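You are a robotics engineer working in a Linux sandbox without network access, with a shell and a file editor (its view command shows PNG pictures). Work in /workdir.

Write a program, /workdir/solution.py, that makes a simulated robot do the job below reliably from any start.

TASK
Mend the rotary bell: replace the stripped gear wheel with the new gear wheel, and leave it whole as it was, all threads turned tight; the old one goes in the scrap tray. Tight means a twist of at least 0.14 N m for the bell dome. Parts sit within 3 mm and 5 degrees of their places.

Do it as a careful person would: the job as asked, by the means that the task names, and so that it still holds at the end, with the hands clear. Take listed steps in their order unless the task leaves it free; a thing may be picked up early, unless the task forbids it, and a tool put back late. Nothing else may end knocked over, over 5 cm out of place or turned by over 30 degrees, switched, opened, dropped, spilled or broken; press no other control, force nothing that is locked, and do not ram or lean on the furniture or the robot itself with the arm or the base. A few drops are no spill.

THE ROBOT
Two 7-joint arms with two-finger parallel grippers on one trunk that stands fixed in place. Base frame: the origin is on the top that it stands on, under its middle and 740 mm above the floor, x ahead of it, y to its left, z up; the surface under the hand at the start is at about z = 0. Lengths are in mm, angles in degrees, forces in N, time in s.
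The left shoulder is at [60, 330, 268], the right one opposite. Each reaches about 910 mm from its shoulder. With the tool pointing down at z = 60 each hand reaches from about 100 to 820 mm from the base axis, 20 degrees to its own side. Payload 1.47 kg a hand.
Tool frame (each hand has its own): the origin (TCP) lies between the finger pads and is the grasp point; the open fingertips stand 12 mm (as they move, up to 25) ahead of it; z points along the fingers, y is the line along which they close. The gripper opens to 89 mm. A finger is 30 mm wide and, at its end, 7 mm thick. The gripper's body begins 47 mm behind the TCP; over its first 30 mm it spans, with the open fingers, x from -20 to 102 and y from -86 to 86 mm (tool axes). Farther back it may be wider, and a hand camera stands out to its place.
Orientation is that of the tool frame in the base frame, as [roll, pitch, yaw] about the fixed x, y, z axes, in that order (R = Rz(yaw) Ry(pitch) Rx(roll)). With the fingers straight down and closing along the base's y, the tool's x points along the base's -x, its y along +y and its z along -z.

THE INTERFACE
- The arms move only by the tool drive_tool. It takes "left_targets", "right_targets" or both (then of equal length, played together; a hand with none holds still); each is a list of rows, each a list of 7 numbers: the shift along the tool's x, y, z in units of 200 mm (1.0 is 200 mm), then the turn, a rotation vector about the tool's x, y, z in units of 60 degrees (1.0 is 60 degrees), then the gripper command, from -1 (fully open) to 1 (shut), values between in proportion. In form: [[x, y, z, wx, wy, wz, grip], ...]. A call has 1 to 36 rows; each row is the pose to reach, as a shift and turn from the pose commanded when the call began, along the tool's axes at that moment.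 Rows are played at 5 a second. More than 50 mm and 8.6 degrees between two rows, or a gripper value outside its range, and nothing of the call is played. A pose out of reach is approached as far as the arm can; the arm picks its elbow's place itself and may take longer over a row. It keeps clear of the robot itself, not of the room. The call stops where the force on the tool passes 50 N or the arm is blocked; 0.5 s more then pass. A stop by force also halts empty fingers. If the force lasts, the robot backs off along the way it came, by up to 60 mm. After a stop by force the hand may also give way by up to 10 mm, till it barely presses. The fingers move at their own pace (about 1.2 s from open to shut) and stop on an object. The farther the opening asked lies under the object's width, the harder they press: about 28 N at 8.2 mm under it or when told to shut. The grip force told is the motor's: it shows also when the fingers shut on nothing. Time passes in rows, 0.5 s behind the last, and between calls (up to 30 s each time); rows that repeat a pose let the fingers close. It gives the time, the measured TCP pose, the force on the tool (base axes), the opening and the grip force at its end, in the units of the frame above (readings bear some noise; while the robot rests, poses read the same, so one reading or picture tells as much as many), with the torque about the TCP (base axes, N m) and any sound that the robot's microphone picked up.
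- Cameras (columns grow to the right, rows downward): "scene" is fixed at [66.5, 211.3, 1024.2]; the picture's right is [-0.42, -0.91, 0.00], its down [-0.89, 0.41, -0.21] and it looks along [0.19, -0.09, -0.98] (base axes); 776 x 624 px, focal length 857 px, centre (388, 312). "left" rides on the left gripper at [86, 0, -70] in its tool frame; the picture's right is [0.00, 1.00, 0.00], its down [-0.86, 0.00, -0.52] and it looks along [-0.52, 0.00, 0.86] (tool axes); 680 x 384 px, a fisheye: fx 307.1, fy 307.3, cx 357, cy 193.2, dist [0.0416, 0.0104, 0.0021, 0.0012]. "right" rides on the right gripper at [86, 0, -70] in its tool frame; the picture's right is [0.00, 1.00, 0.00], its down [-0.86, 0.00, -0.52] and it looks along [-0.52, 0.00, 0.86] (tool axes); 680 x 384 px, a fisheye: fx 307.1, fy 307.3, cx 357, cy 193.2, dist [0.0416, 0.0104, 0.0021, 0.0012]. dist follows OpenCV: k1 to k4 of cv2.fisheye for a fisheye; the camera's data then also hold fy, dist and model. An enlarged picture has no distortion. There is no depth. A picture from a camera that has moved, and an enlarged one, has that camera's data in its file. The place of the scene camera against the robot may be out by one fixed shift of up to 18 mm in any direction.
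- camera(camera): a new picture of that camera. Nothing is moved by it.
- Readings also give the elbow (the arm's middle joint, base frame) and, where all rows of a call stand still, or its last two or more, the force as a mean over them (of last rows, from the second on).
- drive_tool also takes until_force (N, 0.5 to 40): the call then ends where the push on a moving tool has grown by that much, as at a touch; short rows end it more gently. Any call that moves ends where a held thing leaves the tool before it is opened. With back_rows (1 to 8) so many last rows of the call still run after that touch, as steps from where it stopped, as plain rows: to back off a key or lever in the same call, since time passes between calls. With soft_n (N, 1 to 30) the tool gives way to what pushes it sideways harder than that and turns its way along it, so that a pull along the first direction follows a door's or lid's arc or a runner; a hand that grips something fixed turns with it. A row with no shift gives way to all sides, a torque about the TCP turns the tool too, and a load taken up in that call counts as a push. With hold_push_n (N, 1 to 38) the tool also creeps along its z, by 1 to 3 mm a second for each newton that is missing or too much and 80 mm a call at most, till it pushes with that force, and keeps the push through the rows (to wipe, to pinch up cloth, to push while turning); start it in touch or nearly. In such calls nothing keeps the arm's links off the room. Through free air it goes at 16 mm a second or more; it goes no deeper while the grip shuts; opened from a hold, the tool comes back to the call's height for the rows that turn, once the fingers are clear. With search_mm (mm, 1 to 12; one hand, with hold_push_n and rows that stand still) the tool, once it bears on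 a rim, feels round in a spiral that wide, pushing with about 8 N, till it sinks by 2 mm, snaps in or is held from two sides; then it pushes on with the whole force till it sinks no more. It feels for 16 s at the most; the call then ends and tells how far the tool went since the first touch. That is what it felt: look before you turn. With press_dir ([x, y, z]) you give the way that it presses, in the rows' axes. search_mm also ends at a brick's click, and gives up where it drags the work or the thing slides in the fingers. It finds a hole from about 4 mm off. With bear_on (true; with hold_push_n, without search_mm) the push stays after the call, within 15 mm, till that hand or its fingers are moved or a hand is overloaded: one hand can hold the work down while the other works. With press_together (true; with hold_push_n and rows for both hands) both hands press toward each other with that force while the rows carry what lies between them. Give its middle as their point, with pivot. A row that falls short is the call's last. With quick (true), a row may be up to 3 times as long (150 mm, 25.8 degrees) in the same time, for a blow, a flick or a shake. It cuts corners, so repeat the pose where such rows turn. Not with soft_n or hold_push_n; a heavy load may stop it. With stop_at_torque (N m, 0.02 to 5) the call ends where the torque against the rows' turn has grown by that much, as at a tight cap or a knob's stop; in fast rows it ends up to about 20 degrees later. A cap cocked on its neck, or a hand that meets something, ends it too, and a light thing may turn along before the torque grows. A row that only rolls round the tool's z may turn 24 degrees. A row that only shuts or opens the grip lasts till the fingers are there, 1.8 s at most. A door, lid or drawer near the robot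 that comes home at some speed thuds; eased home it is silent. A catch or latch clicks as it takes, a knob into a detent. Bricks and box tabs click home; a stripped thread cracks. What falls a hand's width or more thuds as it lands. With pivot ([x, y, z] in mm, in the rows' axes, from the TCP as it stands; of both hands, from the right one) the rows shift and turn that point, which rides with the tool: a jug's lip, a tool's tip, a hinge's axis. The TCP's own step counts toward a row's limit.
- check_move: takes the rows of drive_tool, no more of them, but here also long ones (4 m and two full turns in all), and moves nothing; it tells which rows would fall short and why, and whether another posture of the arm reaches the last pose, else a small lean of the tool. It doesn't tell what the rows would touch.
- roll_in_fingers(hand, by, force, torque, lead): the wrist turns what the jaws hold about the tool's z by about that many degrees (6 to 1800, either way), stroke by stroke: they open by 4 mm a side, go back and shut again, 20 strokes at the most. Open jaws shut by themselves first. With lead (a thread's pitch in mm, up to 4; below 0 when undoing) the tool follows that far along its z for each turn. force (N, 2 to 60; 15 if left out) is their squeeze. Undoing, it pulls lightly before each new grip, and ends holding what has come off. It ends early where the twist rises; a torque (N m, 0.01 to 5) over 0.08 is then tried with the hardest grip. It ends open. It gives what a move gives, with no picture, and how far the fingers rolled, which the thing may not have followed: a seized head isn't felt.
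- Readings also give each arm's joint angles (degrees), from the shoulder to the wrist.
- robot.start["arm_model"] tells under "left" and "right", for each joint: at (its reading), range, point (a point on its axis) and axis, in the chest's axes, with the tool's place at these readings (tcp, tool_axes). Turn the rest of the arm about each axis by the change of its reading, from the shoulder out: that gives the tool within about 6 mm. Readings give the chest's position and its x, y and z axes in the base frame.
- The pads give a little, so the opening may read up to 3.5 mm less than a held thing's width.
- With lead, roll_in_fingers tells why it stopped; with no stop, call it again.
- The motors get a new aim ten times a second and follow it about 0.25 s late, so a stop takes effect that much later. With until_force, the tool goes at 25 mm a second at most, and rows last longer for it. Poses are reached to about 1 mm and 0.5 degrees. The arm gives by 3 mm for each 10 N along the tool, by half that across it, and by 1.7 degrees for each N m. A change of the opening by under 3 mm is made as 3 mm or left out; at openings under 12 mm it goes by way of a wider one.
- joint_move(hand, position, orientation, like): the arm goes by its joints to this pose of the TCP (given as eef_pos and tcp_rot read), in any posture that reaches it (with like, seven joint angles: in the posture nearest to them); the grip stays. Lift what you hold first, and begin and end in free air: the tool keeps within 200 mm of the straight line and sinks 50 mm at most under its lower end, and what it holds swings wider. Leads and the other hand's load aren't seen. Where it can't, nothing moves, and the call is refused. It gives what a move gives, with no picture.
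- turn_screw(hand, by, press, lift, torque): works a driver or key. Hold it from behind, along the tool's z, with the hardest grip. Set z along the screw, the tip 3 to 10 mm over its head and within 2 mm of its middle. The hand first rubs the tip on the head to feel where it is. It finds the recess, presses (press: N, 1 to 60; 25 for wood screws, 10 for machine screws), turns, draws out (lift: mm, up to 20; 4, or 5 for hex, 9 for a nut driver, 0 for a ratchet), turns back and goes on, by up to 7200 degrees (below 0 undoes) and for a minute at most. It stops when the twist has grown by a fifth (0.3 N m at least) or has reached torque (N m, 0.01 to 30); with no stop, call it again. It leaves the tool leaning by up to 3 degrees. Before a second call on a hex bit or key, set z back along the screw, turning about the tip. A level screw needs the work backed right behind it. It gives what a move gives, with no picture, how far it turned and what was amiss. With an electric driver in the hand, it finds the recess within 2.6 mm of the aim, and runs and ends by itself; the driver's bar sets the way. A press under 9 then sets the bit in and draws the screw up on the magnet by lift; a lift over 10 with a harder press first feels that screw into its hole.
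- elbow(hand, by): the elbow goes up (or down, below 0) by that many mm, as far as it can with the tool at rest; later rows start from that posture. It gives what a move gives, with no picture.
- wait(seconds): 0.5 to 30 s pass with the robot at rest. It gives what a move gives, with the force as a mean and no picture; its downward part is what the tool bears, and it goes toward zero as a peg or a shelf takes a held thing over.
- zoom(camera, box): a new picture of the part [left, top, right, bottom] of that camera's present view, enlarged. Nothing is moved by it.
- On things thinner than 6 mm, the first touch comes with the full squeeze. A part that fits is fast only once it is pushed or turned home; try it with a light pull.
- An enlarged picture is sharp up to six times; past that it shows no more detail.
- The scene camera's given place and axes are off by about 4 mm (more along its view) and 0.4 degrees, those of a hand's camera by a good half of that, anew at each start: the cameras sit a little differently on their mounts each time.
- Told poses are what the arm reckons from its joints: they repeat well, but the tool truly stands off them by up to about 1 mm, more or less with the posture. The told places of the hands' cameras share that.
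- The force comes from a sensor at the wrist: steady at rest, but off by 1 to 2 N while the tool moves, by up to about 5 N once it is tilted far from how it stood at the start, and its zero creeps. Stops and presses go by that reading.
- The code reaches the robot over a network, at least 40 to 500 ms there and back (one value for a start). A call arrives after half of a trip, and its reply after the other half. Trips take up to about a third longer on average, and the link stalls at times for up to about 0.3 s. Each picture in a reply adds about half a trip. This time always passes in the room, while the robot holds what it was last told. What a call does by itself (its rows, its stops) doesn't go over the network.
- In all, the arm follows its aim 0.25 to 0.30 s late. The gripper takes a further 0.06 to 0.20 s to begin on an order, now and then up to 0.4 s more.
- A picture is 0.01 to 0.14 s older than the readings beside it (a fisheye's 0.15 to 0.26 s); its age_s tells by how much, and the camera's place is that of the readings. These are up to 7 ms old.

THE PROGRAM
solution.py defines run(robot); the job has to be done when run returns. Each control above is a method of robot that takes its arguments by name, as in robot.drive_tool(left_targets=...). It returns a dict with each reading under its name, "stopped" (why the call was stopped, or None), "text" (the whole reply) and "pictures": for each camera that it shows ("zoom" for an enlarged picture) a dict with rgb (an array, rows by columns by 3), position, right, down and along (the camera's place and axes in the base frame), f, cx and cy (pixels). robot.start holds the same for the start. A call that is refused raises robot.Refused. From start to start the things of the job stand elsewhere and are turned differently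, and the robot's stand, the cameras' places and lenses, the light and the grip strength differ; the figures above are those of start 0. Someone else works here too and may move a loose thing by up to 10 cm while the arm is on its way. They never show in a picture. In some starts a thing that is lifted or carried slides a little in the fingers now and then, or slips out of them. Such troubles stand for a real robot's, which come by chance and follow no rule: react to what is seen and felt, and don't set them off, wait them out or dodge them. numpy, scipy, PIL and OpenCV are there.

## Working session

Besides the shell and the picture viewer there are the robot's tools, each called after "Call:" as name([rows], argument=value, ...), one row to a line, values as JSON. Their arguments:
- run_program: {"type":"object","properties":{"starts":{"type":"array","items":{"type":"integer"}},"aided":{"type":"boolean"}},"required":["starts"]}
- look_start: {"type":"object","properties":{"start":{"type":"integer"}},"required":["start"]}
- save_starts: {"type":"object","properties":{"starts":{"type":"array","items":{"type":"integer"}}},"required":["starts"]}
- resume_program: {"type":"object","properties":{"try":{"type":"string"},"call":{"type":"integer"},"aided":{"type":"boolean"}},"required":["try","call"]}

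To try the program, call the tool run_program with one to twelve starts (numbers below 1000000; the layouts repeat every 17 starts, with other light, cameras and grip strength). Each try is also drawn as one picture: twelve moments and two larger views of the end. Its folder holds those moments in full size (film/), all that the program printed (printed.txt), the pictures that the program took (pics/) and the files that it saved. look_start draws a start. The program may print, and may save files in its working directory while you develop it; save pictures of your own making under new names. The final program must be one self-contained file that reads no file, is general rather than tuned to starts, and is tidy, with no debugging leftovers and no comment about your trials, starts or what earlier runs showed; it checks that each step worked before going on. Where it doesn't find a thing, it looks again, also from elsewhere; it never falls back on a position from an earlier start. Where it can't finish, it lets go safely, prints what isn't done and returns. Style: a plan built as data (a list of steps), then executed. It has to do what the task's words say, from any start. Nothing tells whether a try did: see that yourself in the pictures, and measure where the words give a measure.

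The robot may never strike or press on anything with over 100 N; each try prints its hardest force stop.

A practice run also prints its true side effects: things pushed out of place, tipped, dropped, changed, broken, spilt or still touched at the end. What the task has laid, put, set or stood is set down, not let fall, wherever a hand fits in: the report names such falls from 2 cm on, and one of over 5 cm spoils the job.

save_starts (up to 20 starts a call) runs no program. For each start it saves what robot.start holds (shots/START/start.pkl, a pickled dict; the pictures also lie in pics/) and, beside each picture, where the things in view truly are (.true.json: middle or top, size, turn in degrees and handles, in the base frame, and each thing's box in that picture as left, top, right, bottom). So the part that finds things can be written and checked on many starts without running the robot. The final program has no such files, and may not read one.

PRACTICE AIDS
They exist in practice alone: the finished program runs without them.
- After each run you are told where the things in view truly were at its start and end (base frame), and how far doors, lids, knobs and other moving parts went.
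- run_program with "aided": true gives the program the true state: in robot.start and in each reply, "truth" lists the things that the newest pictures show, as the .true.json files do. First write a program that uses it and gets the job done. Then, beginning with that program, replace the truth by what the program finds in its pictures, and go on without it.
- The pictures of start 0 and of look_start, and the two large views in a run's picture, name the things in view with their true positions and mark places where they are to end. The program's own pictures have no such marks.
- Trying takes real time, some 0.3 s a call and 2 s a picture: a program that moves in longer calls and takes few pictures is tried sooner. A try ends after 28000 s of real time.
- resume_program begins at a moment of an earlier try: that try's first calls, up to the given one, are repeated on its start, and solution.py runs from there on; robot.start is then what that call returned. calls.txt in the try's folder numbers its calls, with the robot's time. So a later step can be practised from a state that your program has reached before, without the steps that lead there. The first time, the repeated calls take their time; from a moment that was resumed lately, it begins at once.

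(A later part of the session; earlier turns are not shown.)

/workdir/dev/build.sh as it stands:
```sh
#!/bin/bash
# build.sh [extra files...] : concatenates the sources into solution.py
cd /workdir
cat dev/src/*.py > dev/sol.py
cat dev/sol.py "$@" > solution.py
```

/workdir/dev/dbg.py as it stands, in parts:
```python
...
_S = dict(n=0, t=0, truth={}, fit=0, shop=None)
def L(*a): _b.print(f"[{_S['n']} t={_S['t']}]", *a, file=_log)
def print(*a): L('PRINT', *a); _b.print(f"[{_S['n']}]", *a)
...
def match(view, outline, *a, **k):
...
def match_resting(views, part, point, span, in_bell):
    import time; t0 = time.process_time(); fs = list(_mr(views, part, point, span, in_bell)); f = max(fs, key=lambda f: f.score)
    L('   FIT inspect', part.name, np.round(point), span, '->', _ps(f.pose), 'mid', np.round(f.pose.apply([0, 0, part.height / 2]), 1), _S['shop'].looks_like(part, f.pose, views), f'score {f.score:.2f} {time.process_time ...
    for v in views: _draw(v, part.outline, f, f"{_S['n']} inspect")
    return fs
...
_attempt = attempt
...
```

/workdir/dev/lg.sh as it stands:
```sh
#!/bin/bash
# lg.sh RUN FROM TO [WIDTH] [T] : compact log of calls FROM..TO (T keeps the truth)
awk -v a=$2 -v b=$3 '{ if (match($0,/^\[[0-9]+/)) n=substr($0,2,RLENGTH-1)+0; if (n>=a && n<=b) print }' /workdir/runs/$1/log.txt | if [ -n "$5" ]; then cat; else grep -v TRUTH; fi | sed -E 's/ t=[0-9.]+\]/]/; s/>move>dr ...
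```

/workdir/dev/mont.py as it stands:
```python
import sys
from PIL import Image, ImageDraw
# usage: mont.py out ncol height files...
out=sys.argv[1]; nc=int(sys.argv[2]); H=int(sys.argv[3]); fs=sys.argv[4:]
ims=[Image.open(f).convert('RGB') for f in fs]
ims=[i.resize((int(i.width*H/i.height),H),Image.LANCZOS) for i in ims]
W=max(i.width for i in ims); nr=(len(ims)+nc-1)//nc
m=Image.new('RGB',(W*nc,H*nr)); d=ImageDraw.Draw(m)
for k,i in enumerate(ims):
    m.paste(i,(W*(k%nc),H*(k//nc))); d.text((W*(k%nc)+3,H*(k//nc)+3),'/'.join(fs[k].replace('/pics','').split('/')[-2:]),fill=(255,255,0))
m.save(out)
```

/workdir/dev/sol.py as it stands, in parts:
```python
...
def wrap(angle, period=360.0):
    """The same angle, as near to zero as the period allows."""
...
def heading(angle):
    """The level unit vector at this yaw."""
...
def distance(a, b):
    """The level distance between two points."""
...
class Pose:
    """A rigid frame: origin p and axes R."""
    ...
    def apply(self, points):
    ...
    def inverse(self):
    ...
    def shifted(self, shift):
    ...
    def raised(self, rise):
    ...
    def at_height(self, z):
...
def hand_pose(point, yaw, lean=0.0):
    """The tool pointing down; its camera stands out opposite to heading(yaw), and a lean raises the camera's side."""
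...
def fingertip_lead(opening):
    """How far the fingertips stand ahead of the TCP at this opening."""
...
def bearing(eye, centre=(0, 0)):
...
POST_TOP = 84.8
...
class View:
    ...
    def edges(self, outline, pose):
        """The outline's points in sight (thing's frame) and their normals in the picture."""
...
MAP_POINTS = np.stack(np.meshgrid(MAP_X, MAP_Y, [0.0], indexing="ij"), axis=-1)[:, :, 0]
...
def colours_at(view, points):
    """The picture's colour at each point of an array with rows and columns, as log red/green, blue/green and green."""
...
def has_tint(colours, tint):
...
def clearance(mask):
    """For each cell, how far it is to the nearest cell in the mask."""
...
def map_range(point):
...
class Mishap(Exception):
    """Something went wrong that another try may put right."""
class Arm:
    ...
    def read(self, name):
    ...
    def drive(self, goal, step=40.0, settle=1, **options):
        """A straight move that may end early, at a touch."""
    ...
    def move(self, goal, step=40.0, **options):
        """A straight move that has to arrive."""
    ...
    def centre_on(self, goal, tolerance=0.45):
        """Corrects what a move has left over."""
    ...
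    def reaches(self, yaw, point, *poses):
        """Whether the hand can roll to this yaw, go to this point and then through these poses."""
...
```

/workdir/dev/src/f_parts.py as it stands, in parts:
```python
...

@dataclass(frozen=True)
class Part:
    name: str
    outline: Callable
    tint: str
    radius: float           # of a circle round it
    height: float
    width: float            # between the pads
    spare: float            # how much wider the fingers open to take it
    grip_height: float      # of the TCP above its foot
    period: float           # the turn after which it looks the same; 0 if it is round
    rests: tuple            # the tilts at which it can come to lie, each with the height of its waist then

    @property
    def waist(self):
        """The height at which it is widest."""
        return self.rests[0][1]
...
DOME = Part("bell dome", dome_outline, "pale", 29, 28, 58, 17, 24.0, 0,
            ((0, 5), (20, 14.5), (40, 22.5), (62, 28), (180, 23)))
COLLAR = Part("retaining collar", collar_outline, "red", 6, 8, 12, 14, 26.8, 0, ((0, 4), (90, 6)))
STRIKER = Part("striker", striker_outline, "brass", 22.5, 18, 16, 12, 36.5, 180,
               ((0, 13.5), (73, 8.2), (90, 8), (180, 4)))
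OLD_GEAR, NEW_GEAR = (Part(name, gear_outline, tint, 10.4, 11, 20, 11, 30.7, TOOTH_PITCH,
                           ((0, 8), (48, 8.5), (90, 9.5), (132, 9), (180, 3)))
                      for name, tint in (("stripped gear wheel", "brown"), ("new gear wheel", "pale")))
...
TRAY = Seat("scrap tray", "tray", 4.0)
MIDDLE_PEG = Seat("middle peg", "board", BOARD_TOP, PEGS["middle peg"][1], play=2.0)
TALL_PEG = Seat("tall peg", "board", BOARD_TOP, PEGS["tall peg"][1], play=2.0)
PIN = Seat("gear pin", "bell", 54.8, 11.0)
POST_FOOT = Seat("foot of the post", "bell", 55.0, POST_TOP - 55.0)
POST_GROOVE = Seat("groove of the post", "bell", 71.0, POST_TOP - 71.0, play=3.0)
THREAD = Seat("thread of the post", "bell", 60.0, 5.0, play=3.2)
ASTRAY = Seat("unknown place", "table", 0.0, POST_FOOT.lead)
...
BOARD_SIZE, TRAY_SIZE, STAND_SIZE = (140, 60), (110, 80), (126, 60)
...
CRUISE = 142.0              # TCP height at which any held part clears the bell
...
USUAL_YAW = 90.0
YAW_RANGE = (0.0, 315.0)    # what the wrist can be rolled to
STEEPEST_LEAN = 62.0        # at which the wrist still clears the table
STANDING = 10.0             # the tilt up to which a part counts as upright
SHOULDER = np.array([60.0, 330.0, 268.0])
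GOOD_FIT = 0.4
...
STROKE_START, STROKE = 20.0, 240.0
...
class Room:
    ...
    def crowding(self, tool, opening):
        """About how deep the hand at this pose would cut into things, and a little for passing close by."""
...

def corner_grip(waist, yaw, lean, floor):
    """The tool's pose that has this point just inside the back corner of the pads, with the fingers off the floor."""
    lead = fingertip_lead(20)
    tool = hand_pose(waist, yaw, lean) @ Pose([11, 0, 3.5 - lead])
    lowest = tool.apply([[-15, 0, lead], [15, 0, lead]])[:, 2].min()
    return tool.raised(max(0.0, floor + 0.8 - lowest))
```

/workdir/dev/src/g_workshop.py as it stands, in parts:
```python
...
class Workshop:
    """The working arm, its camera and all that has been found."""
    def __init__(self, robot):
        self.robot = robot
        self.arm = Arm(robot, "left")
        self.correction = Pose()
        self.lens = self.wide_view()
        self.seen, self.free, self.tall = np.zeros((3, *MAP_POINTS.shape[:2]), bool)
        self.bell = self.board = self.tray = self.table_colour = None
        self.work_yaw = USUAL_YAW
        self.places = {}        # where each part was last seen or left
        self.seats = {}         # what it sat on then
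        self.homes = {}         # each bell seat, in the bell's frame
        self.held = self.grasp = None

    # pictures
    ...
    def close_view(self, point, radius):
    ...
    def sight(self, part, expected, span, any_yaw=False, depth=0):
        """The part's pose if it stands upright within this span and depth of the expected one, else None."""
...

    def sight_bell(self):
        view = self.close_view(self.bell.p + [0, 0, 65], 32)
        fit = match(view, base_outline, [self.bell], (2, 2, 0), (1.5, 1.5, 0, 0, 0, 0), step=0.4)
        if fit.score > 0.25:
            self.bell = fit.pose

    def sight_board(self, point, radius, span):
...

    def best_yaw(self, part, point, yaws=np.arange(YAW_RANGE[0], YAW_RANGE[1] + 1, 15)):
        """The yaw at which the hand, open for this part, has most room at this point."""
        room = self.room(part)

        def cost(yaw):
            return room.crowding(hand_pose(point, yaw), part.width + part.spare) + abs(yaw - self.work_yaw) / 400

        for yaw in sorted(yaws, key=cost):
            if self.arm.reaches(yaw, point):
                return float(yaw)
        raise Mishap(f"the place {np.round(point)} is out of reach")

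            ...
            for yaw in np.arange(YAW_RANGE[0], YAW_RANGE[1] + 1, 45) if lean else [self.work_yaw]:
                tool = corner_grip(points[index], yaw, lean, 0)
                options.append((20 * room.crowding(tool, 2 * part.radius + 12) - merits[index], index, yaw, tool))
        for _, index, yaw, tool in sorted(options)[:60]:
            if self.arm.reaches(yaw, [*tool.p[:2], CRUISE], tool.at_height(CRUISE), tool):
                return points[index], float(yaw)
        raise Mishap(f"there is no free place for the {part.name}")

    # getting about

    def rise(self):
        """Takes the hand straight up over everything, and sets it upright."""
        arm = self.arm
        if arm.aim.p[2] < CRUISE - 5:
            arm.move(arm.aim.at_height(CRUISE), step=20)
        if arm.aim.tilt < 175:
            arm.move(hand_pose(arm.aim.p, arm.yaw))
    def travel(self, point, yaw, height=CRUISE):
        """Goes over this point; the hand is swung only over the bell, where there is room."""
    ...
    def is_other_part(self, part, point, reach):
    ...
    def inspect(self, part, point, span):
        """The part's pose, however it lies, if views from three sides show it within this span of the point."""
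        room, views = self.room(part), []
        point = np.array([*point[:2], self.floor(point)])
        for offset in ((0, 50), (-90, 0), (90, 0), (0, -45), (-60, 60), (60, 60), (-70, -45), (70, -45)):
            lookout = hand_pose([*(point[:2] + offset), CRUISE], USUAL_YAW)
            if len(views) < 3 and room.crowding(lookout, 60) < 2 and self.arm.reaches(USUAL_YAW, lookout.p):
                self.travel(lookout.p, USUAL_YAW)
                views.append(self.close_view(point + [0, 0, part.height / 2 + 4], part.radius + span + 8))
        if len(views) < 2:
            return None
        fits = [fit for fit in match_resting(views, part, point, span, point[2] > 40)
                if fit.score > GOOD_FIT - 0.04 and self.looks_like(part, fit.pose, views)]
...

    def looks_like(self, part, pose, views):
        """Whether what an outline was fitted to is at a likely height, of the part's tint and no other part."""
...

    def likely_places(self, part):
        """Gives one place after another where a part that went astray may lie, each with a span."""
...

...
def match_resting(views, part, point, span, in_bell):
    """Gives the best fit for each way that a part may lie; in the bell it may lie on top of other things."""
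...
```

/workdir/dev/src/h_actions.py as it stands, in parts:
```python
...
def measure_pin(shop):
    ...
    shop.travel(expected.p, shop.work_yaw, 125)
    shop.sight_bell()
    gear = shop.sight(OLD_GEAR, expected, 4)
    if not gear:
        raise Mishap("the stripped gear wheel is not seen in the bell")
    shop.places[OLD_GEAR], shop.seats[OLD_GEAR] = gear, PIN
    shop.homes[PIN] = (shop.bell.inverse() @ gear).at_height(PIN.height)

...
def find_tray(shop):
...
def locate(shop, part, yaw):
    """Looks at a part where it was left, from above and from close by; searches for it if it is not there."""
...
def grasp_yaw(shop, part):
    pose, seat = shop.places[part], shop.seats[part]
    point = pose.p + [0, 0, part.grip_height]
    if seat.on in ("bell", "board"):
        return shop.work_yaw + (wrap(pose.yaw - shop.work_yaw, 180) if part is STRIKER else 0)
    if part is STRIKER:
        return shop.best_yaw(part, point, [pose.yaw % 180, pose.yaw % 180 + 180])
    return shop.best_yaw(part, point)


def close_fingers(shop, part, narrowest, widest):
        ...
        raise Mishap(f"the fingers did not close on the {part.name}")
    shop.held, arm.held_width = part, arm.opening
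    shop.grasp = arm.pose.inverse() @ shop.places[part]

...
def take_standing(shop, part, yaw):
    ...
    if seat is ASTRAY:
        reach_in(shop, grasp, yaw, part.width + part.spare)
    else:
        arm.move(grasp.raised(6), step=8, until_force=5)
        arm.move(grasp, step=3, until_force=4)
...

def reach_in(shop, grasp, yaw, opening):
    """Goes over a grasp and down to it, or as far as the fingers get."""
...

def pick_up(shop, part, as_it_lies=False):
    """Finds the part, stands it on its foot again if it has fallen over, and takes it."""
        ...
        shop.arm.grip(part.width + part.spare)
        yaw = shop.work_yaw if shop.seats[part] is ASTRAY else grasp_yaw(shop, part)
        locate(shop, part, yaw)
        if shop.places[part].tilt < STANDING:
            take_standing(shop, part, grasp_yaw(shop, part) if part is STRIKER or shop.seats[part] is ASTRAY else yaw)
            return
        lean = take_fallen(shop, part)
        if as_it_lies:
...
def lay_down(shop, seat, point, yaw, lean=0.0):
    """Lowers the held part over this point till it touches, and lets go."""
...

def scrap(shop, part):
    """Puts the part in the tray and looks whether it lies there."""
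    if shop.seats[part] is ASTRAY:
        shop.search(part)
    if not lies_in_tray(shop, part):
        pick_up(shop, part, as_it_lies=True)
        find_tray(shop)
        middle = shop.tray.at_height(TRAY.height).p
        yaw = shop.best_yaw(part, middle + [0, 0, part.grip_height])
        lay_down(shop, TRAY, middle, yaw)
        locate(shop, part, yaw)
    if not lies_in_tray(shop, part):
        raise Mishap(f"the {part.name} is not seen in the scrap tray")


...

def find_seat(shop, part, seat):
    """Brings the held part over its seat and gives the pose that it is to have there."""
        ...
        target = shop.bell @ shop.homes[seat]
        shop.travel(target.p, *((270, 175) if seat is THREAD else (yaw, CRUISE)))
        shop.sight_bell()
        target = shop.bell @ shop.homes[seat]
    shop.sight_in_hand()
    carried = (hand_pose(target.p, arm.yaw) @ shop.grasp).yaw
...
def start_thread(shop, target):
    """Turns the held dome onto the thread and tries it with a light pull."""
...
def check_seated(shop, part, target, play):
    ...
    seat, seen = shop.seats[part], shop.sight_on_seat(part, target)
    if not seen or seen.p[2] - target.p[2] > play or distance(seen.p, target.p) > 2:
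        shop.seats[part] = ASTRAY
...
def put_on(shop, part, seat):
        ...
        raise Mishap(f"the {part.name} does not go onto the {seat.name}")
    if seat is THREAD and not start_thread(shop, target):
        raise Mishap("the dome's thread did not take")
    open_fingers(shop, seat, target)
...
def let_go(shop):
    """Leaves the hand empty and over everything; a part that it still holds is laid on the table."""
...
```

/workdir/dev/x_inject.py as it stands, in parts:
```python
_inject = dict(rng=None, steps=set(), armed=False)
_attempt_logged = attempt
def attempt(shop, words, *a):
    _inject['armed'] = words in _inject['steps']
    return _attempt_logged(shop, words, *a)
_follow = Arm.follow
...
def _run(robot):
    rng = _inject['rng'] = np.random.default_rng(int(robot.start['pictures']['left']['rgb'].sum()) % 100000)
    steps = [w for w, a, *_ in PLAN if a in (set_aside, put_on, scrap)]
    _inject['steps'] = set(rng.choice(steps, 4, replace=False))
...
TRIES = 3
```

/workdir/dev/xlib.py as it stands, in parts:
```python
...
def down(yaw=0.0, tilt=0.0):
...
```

```bash
cd /workdir; dev/rec.sh 030_start1 | cut -c1-150 | head -40
```

```text
[139] INJECTED striker
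[140] PRINT put the striker on its peg: the part slipped out of the fingers
[153]  insp [388. 355. 10.] 14 tilt 2.1 mid [391.2 358.9 20.1] True score 0.46 8s | true [391, 360, 19] -92 0
[203] INJECTED stripped gear wheel
[204] PRINT put the stripped gear wheel in the scrap tray: the part slipped out of the fingers
[216]  insp [220. 154. 4.] 14 tilt 90.6 mid [238.4 135.3 14.9] False score 0.10 16s | true [175, 155, 10] -111 180
[227]  insp [176. 154. 4.] 12 tilt 179.8 mid [175.5 154.2 8.8] True score 0.32 14s | true [175, 155, 10] -111 180
[236]  insp [410. 278. 10.] 12 tilt 92.7 mid [425.9 290.5 -17.4] False score 0.28 14s | true [175, 155, 10] -111 180
[245]  insp [366. 278. 10.] 12 tilt 86.3 mid [370.1 268.7 7.9] True score 0.17 10s | true [175, 155, 10] -111 180
[278]  insp [318. 169. 55.] 22 tilt 53.9 mid [319.2 204. 39.5] False score 0.20 103s | true [175, 155, 10] -111 180
[287]  insp [285. 214. 0.] 26 tilt 91.0 mid [294.2 218.3 13.4] False score 0.26 40s | true [175, 155, 10] -111 180
[296]  insp [349. 215. 0.] 26 tilt 93.8 mid [316.7 254.9 -68.7] False score 0.16 37s | true [175, 155, 10] -111 180
[305]  insp [286. 169. 0.] 26 tilt 88.3 mid [260.8 167.5 13. ] False score 0.15 38s | true [175, 155, 10] -111 180
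[314]  insp [350. 170. 0.] 26 tilt 89.8 mid [349.1 198.3 -95.8] False score 0.21 50s | true [175, 155, 10] -111 180
[323]  insp [286. 124. 0.] 26 tilt 49.7 mid [299.2 117.8 71.4] False score 0.16 31s | true [175, 155, 10] -111 180
[332]  insp [350. 125. 0.] 26 tilt 88.6 mid [326.2 116.4 9.7] False score 0.21 32s | true [175, 155, 10] -111 180
[341]  insp [388. 386. 10.] 26 tilt 127.4 mid [370.8 407. 10.3] True score 0.23 34s | true [175, 155, 10] -111 180
[350]  insp [388. 338. 10.] 26 tilt 92.2 mid [360. 367.4 18.4] True score 0.16 38s | true [175, 155, 10] -111 180
[359]  insp [388. 290. 10.] 26 tilt 88.4 mid [370.9 268.1 19.3] True score 0.18 40s | true [175, 155, 10] -111 180
[368]  insp [193. 127. 4.] 26 tilt 179.8 mid [175.5 154.1 8.7] True score 0.28 37s | true [175, 155, 10] -111 180
[377]  insp [227. 161. 4.] 26 tilt 50.0 mid [252.7 184.4 11.7] False score 0.25 34s | true [175, 155, 10] -111 180
[377] PRINT put the stripped gear wheel in the scrap tray: the stripped gear wheel is nowhere to be seen
[387]  insp [220. 154. 4.] 14 tilt 131.7 mid [235.2 135.5 73.7] False score 0.16 11s | true [175, 155, 10] -111 180
[398]  insp [176. 154. 4.] 12 tilt 179.5 mid [175.5 153.6 9.4] True score 0.34 8s | true [175, 155, 10] -111 180
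[407]  insp [410. 278. 10.] 12 tilt 92.6 mid [425.6 287.8 -11.4] False score 0.27 9s | true [175, 155, 10] -111 180
[416]  insp [366. 278. 10.] 12 tilt 91.8 mid [359.9 276.4 18.7] True score 0.22 9s | true [175, 155, 10] -111 180
[449]  insp [318. 169. 55.] 22 tilt 49.9 mid [315.7 189.5 56.3] False score 0.21 81s | true [175, 155, 10] -111 180
[458]  insp [285. 214. 0.] 26 tilt 89.1 mid [288.7 219.3 9.1] False score 0.26 40s | true [175, 155, 10] -111 180
[467]  insp [349. 215. 0.] 26 tilt 83.3 mid [326. 232.4 24.4] False score 0.17 34s | true [175, 155, 10] -111 180
[476]  insp [286. 169. 0.] 26 tilt 87.7 mid [263.2 161. 20.3] False score 0.19 36s | true [175, 155, 10] -111 180
[485]  insp [350. 170. 0.] 26 tilt 89.8 mid [353.2 190.8 -74.5] False score 0.22 37s | true [175, 155, 10] -111 180
[494]  insp [286. 124. 0.] 26 tilt 90.8 mid [294.1 117.3 8.8] False score 0.26 39s | true [175, 155, 10] -111 180
[503]  insp [350. 125. 0.] 26 tilt 90.6 mid [326.3 116.3 9.7] False score 0.20 33s | true [175, 155, 10] -111 180
[512]  insp [388. 290. 10.] 26 tilt 61.1 mid [369.7 263.6 6.8] True score 0.26 42s | true [175, 155, 10] -111 180
[521]  insp [388. 338. 10.] 26 tilt 9.4 mid [389.1 327.6 10. ] False score 0.15 37s | true [175, 155, 10] -111 180
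[530]  insp [388. 386. 10.] 26 tilt 88.9 mid [387.7 416.5 -41.9] False score 0.27 36s | true [175, 155, 10] -111 180
[539]  insp [193. 129. 4.] 26 tilt 179.7 mid [175.4 153.7 8.8] True score 0.33 31s | true [175, 155, 10] -111 180
[548]  insp [227. 163. 4.] 26 tilt 50.1 mid [247.2 184.4 18.4] False score 0.25 33s | true [175, 155, 10] -111 180
[548] PRINT put the stripped gear wheel in the scrap tray: the stripped gear wheel is nowhere to be seen
[548] PRINT Not done: put the stripped gear wheel in the scrap tray; fit the new gear wheel; put the striker back; put the collar back; snap the colla
```

```bash
cd /workdir; dev/rec.sh 030_start2 | cut -c1-150
```

```text
[69] PRINT unscrew the dome and set it aside: the part slipped out of the fingers
[84]  insp [317. 170. 55.] 14 tilt 1.1 mid [317.4 170.1 76. ] True score 0.61 28s | true [318, 170, 76] 30 0
[193] INJECTED retaining collar
[194] PRINT put the collar on its peg: the part slipped out of the fingers
[207]  insp [388. 351. 10.] 14 tilt 88.7 mid [400.5 339. 15.3] False score 0.13 1s | true [296, 253, 4] -117 0
[218]  insp [296. 252. 0.] 12 tilt 3.4 mid [295.8 252.4 3.9] True score 0.59 1s | true [296, 253, 4] -117 0
[228] PRINT put the collar on its peg: the fingers did not close on the retaining collar
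[243]  insp [296. 252. 0.] 14 tilt 3.3 mid [295.8 252.6 4. ] True score 0.60 1s | true [296, 253, 4] -117 0
[253] PRINT put the collar on its peg: the fingers did not close on the retaining collar
[254] PRINT Not done: put the collar on its peg; put the striker on its peg; measure the gear's pin; put the stripped gear wheel in the scrap tray; fi
```

```bash
cd /workdir; dev/lg.sh 030_start2 219 229 200 T; python3 dev/mont.py /tmp/m.png 3 420 runs/030_start1/fit_227_* runs/030_start2/fit_218_*
```

```text
[219] put_on>pick_up>grasp_yaw>best_yaw>reaches check every row is in reach
[220] take_standing>reach_in>grip>_follow2 1 pos [386.1, 252.4, 141.8] yaw -90.0 F [-0.4, 0.4, -0.1] Tz 0.0 op 26.3 0.1 
[221] travel>mv>_follow2 4 pos [317.6, 169.6, 141.9] yaw -90.1 F [-0.2, 0.3, 0.1] Tz 0.01 op 26.3 0.0 
[222] reach_in>travel>swing>_follow2 9 pos [317.4, 169.8, 141.4] yaw 80.2 F [-0.4, 0.1, 0.2] Tz 0.02 op 26.3 0.1 
[223] reach_in>travel>swing>_follow2 3 pos [317.4, 170.1, 141.5] yaw 135.2 F [0.0, 0.0, 0.1] Tz 0.0 op 26.3 0.1 
[224] travel>mv>_follow2 5 pos [295.8, 252.1, 142.3] yaw 135.0 F [-0.2, 0.1, 0.4] Tz 0.01 op 26.3 0.0 
[225] reach_in>mv>_follow2 2 pos [295.9, 251.9, 142.3] yaw 134.9 F [-0.3, 0.1, 0.2] Tz 0.01 op 26.3 0.1 
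[226] reach_in>mv>_follow2 12 {uf 5} pos [296.1, 252.4, 36.6] yaw 134.9 F [-0.3, 0.2, 0.3] Tz 0.01 op 26.3 0.0 
[227] take_standing>reach_in>drive>_follow2 8 {uf 4} pos [296.4, 252.1, 33.1] yaw 134.9 F [-0.3, 0.0, 0.7] Tz 0.01 op 26.3 0.0 ['stopped in row 5: TOUCH']
[228] take_standing>close_fingers>grip>_follow2 1 pos [296.3, 252.1, 33.0] yaw 134.9 F [-0.5, 0.3, 0.2] Tz 0.01 op 2.5 0.1 
[228] PRINT put the collar on its peg: the fingers did not close on the retaining collar
[229] rise>mv>_follow2 7 pos [295.4, 252.0, 141.7] yaw 134.9 F [-0.5, 0.2, 0.1] Tz 0.02 op 2.5 0.0 
```

View /tmp/m.png

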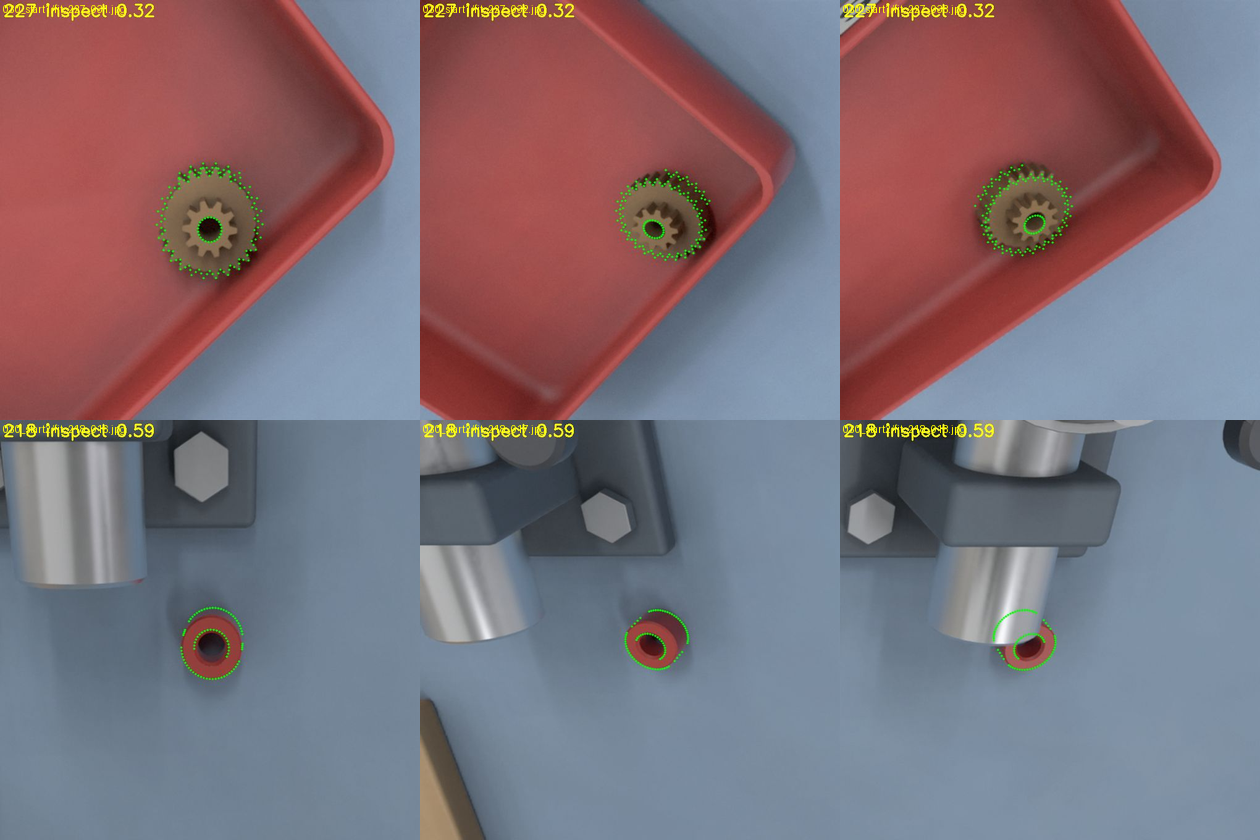

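```bash
cd /workdir; cp -r dev/src dev/old/src_v3; python3 - <<'E'
import re
def sub(f, a, b):
    p='dev/src/'+f; s=open(p).read(); assert s.count(a)==1,(f,a[:50],s.count(a)); open(p,'w').write(s.replace(a,b))
# parts
sub('f_parts.py','''def corner_grip(waist, yaw, lean, floor):
    """The tool's pose that has this point just inside the back corner of the pads, with the fingers off the floor."""
    lead = fingertip_lead(20)
    tool = hand_pose(waist, yaw, lean) @ Pose([11, 0, 3.5 - lead])
    lowest = tool.apply([[-15, 0, lead], [15, 0, lead]])[:, 2].min()
    return tool.raised(max(0.0, floor + 0.8 - lowest))
''','''@dataclass
class Grip:
    """One way for the hand to be at a part."""
    cost: float
    yaw: float
    tool: Pose
    lay_lean: float = 0.0   # how to lean the hand to lay the part down again


def corner_pose(waist, yaw, lean, floor):
    """The tool's pose that has this point just inside the back corner of the pads, with the fingers off the floor."""
    lead = fingertip_lead(20)
    tool = hand_pose(waist, yaw, lean) @ Pose([11, 0, 3.5 - lead])
    lowest = tool.apply([[-15, 0, lead], [15, 0, lead]])[:, 2].min()
    return tool.raised(max(0.0, floor + 0.8 - lowest))
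''')
sub('f_parts.py','''YAW_RANGE = (0.0, 315.0)    # what the wrist can be rolled to
''','''YAWS = range(0, 316, 15)    # what the wrist can be rolled to
''')
# workshop
sub('g_workshop.py','''        self.held = self.grasp = None
''','''        self.missed = []        # tool poses at which the fingers got nothing
        self.held = self.grasp = None
''')
sub('g_workshop.py','''    def sight_bell(self):
        view = self.close_view(self.bell.p + [0, 0, 65], 32)
        fit = match(view, base_outline, [self.bell], (2, 2, 0), (1.5, 1.5, 0, 0, 0, 0), step=0.4)
        if fit.score > 0.25:
            self.bell = fit.pose
''','''    def sight_bell(self):
        """The opened bell's pose as it appears from here."""
        view = self.close_view(self.bell.p + [0, 0, 65], 32)
        fit = match(view, base_outline, [self.bell], (2, 2, 0), (1.5, 1.5, 0, 0, 0, 0), step=0.4)
        return fit.pose if fit.score > GOOD_FIT else self.bell
''')
s=open('dev/src/g_workshop.py').read()
a=s.index('    def best_yaw'); b=s.index('    # getting about')
s=s[:a]+'''    def roomiest(self, part, grips, opening):
        """Of these grips, the one in reach that has most room and has not come to nothing before."""
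        room = self.room(part)

        def cost(grip):
            misses = sum(distance(tool.p, grip.tool.p) < 4 and np.trace(tool.R.T @ grip.tool.R) > 2.9
                         for tool in self.missed)
            return grip.cost + room.crowding(grip.tool, opening) + 5 * misses

        for grip in sorted((grip for grip in grips if grip.yaw <= YAWS[-1]), key=cost)[:60]:
            above = grip.tool.at_height(CRUISE)
            if self.arm.reaches(grip.yaw, above.p, above, grip.tool):
                return grip
        raise Mishap(f"the hand cannot reach the place for the {part.name}")

    def upright_grips(self, part, pose, sidesteps=(0,)):
        """The grips from above on a part at this pose, with its axis so far off the middle of the pads."""
        yaws = [pose.yaw % 180, pose.yaw % 180 + 180] if part is STRIKER else YAWS
        return [Grip(abs(yaw - self.work_yaw) / 400 + abs(step) / 20, yaw,
                     hand_pose(pose.p + [0, 0, part.grip_height] + step * heading(yaw), yaw))
                for yaw in yaws for step in sidesteps]

    def best_yaw(self, part, pose):
        return self.roomiest(part, self.upright_grips(part, pose), part.width + part.spare).yaw

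    def free_spot(self, part, lean=0.0):
        """A clear place for this part on the table near the bell, and a yaw at which the hand can lean over it."""
        space = clearance((self.room(part).heights > 0) | ~self.free)
        merit = np.minimum(space, part.radius + 60) - 0.05 * map_range(self.bell.p)
        merit[(map_range(SHOULDER) < 225) | (MAP_POINTS[..., 0] < 170) | (clearance(self.tall) < 95)] -= 100
        points, merits = MAP_POINTS[::10, ::10].reshape(-1, 3), merit[::10, ::10].ravel()
        spots = {Grip(-merits[index] / 20, yaw, corner_pose(points[index], yaw, lean, 0)): points[index]
                 for index in np.argsort(-merits)[:150] for yaw in (YAWS[::3] if lean else [self.work_yaw])}
        grip = self.roomiest(part, spots, 2 * part.radius + 12)
        return spots[grip], grip.yaw

'''+s[b:]
a=s.index('        fits = [fit for fit in match_resting'); b=s.index('    def likely_places')
s=s[:a]+'''        rated = [(self.likeness(part, fit, views), fit.pose)
                 for fit in match_resting(views, part, point, span, point[2] > 40)]
        likeness, pose = max(rated, key=itemgetter(0))
        return pose if likeness > GOOD_FIT - 0.03 else None

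    def likeness(self, part, fit, views):
        """A fit's score, more if it stands out by the part's tint, and 0 if it cannot be the part."""
        waist = fit.pose.apply([0, 0, part.waist])
        rims = [(view, fit.pose.apply(view.edges(part.outline, fit.pose)[0]) - waist) for view in views]
        rims = [(view, rim[None]) for view, rim in rims if len(rim)]
        if not rims or not 0 < waist[2] < POST_TOP + 10 or self.is_other_part(part, fit.pose.p, 5):
            return 0.0
        inside, outside = (np.mean([has_tint(colours_at(view, waist + scale * rim) - self.table_colour, part.tint).mean()
                                    for view, rim in rims]) for scale in (0.7, 1.6))
        return fit.score + 0.2 * max(inside - outside, 0) if inside > 0.3 else 0.0

'''+s[b:]
open('dev/src/g_workshop.py','w').write(s)
sub('f_parts.py','''@dataclass
class Grip:''','''@dataclass(eq=False)
class Grip:''')
# actions
sub('h_actions.py','''    shop.sight_bell()
    gear = shop.sight(OLD_GEAR, expected, 4)
''','''    bell, gear = shop.sight_bell(), shop.sight(OLD_GEAR, expected, 4)
''')
sub('h_actions.py','(shop.bell.inverse() @ gear)','(bell.inverse() @ gear)')
sub('h_actions.py','''    point = pose.p + [0, 0, part.grip_height]
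    if seat.on in ("bell", "board"):
        return shop.work_yaw + (wrap(pose.yaw - shop.work_yaw, 180) if part is STRIKER else 0)
    if part is STRIKER:
        return shop.best_yaw(part, point, [pose.yaw % 180, pose.yaw % 180 + 180])
    return shop.best_yaw(part, point)
''','''    if seat.on in ("bell", "board"):
        return shop.work_yaw + (wrap(pose.yaw - shop.work_yaw, 180) if part is STRIKER else 0)
    return shop.work_yaw if seat is ASTRAY else shop.best_yaw(part, pose)
''')
sub('h_actions.py','''    shop.held, arm.held_width = part, arm.opening
''','''    shop.held, shop.missed, arm.held_width = part, [], arm.opening
''')
sub('h_actions.py','''        reach_in(shop, grasp, yaw, part.width + part.spare)
    else:
''','''        grips = shop.upright_grips(part, pose, [0] if part is DOME else [0, -9, 9])
        grasp = reach_in(shop, part, grips, part.width + part.spare).tool
    else:
''')
s=open('dev/src/h_actions.py').read()
a=s.index('def reach_in'); b=s.index('def pick_up')
s=s[:a]+'''def reach_in(shop, part, grips, opening):
    """Chooses one of these grips, goes over it and down as far as the fingers get, and gives the choice."""
    arm, grip = shop.arm, shop.roomiest(part, grips, opening)
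    shop.missed.append(grip.tool)
    arm.grip(opening)
    shop.travel(grip.tool.p, grip.yaw)
    arm.move(grip.tool.at_height(CRUISE))
    arm.move(grip.tool.raised(10), step=10, until_force=5)
    arm.drive(grip.tool, step=1.5, until_force=4)
    if not arm.stopped:
        arm.centre_on(grip.tool)
    return grip


def righting_moves(part, pose, floor):
    """The ways to handle a fallen part: a cost, the hand's yaw, its lean to take it and its lean to lay it down.

    A way with no lean only fetches the part to where there is room to turn it.
    """
    facing = bearing(-pose.R[:, 2])
    if part is STRIKER:
        facing += wrap(pose.yaw + 90 - facing, 180)
    if pose.tilt > 160:
        yaws = facing + np.arange(0, 360, 180 if part is STRIKER else 15)
        return [(0, yaw, STEEPEST_LEAN, -20) for yaw in yaws] + [(1, yaw, 0, 0) for yaw in yaws]
    height = pose.apply([0, 0, part.waist])[2] - floor
    dip = np.clip(pose.tilt - STEEPEST_LEAN, 0, math.degrees(math.asin(np.clip((height - 3) / 26, 0, 0.35))))
    return [(0, facing, -dip, min(STEEPEST_LEAN, pose.tilt - dip)), (0.5, facing, 0, min(STEEPEST_LEAN, pose.tilt)),
            (1, facing + 180, 0, 0), (3, facing + 90, 0, 0), (3, facing - 90, 0, 0)]


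def take_fallen(shop, part, as_it_lies):
    """Takes a fallen part by its waist, and gives the lean at which to lay it down."""
    arm, pose = shop.arm, shop.places[part]
    waist, opening = pose.apply([0, 0, part.waist]), 2 * part.radius + 12
    floor = min(shop.floor(waist), waist[2] - 3)
    grips = [Grip(cost, yaw % 360, corner_pose(waist, yaw, take_lean, floor), lay_lean)
             for cost, yaw, take_lean, lay_lean in righting_moves(part, pose, floor) if not (as_it_lies and take_lean)]
    grip = reach_in(shop, part, grips, opening)
    close_fingers(shop, part, 4, opening - 4)
    arm.move(arm.aim.shifted(28 * (pose.R[:, 2] if pose.tilt < 68 else np.array([0, 0, 1]))), step=3)
    return grip.lay_lean


'''+s[b:]
open('dev/src/h_actions.py','w').write(s)
sub('h_actions.py','''        yaw = shop.work_yaw if shop.seats[part] is ASTRAY else grasp_yaw(shop, part)
''','''        yaw = grasp_yaw(shop, part)
''')
sub('h_actions.py',"grasp_yaw(shop, part) if part is STRIKER or shop.seats[part] is ASTRAY else yaw)","grasp_yaw(shop, part) if part is STRIKER else yaw)")
sub('h_actions.py',"lean = take_fallen(shop, part)","lean = take_fallen(shop, part, as_it_lies)")
s=open('dev/src/h_actions.py').read()
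a=s.index('def scrap'); b=s.index('def find_seat')
s=s[:a]+'''def scrap(shop, part):
    """Sets the part down in the middle of the tray and looks whether it lies there."""
    pick_up(shop, part, as_it_lies=True)
    find_tray(shop)
    middle = shop.tray.at_height(TRAY.height)
    yaw = shop.best_yaw(part, middle)
    lay_down(shop, TRAY, middle.p, yaw)
    locate(shop, part, yaw)
    waist = (shop.tray.inverse() @ shop.places[part]).apply([0, 0, part.waist])
    if (np.abs(waist) > [TRAY_SIZE[0] / 2 - 4, TRAY_SIZE[1] / 2 - 4, 22]).any():
        raise Mishap(f"the {part.name} is not seen in the scrap tray")


'''+s[b:]
open('dev/src/h_actions.py','w').write(s)
sub('h_actions.py','''        shop.travel(target.p, *((270, 175) if seat is THREAD else (yaw, CRUISE)))
        shop.sight_bell()
        target = shop.bell @ shop.homes[seat]
''','''        shop.travel(target.p, STROKE_START + STROKE + 10 if seat is THREAD else yaw)
        if seat is not THREAD:
            target = shop.sight_bell() @ shop.homes[seat]
''')
sub('h_actions.py','distance(seen.p, target.p) > 2:','distance(seen.p, target.p) > 3:')
sub('h_actions.py','''    if seat is THREAD and not start_thread(shop, target):
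''','''    target = Pose([*(arm.pose @ shop.grasp).p[:2], target.p[2]], target.R)
    if seat is THREAD and not start_thread(shop, target):
''')
E
cat > dev/src/i_plan.py <<'E'
# ----------------------------------------------------------------------- plan

@dataclass(frozen=True)
class Step:
    words: str
    action: Callable
    arguments: tuple = ()
    needed: bool = True     # whether the later steps depend on it


PLAN = [
    Step("take the right hand out of the way", clear_idle_arm),
    Step("find the things", survey),
    Step("measure the bell", measure_dome),
    Step("unscrew the dome and set it aside", set_aside, (DOME,)),
    Step("measure the opened bell", measure_works),
    Step("put the collar on its peg", put_on, (COLLAR, MIDDLE_PEG)),
    Step("put the striker on its peg", put_on, (STRIKER, TALL_PEG)),
    Step("measure the gear's pin", measure_pin),
    Step("put the stripped gear wheel in the scrap tray", scrap, (OLD_GEAR,), needed=False),
    Step("fit the new gear wheel", put_on, (NEW_GEAR, PIN)),
    Step("put the striker back", put_on, (STRIKER, POST_FOOT)),
    Step("put the collar back", put_on, (COLLAR, POST_GROOVE)),
    Step("snap the collar home", snap_collar),
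    Step("start the dome on its thread", put_on, (DOME, THREAD)),
    Step("turn the dome tight", tighten_dome),
    Step("take the hand clear", stand_clear),
]


def attempt(shop, step):
    """Carries out one step of the plan, letting go and trying again after a mishap; tells whether it was done."""
    troubles = (Mishap, shop.robot.Refused, np.linalg.LinAlgError)
    for _ in range(TRIES):
        try:
            step.action(shop, *step.arguments)
            return True
        except troubles as trouble:
            print(f"{step.words}: {trouble}")
        with suppress(*troubles):
            let_go(shop)
    return False


def run(robot):
    shop, undone = Workshop(robot), []
    for step in PLAN:
        if any(earlier.needed for earlier in undone) or not attempt(shop, step):
            undone.append(step)
    print("Not done: " + "; ".join(step.words for step in undone) if undone else "The bell is mended.")
E
python3 - <<'E'
p='/workdir/dev/dbg.py'; s=open(p).read()
s=s.replace("_S['shop'].looks_like(part, f.pose, views), f'score","f\"like {max(_S['shop'].likeness(part, g, views) for g in fs):.2f}\", f'score")
s=s.replace("""def attempt(shop, words, *a):
    L('=====', words); _S['shop'] = shop
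    ok = _attempt(shop, words, *a)""","""def attempt(shop, step):
    L('=====', step.words); _S['shop'] = shop
    ok = _attempt(shop, step)""")
open(p,'w').write(s)
p='/workdir/dev/x_inject.py'; s=open(p).read()
s=s.replace("""def attempt(shop, words, *a):
    _inject['armed'] = words in _inject['steps']
    return _attempt_logged(shop, words, *a)""","""def attempt(shop, step):
    _inject['armed'] = step.words in _inject['steps']
    return _attempt_logged(shop, step)""")
s=s.replace("[w for w, a, *_ in PLAN if a in (set_aside, put_on, scrap)]","[s.words for s in PLAN if s.action in (set_aside, put_on, scrap)]")
open(p,'w').write(s)
E
grep -n "YAW_RANGE\|corner_grip\|looks_like\|lies_in_tray" dev/src/* dev/dbg.py dev/x_inject.py; dev/build.sh dev/dbg.py dev/x_inject.py; cd /tmp && python3 -c "
import sys; sys.path.insert(0,'/workdir/dev'); import sol; print('ok')"
```

```text
ok
```

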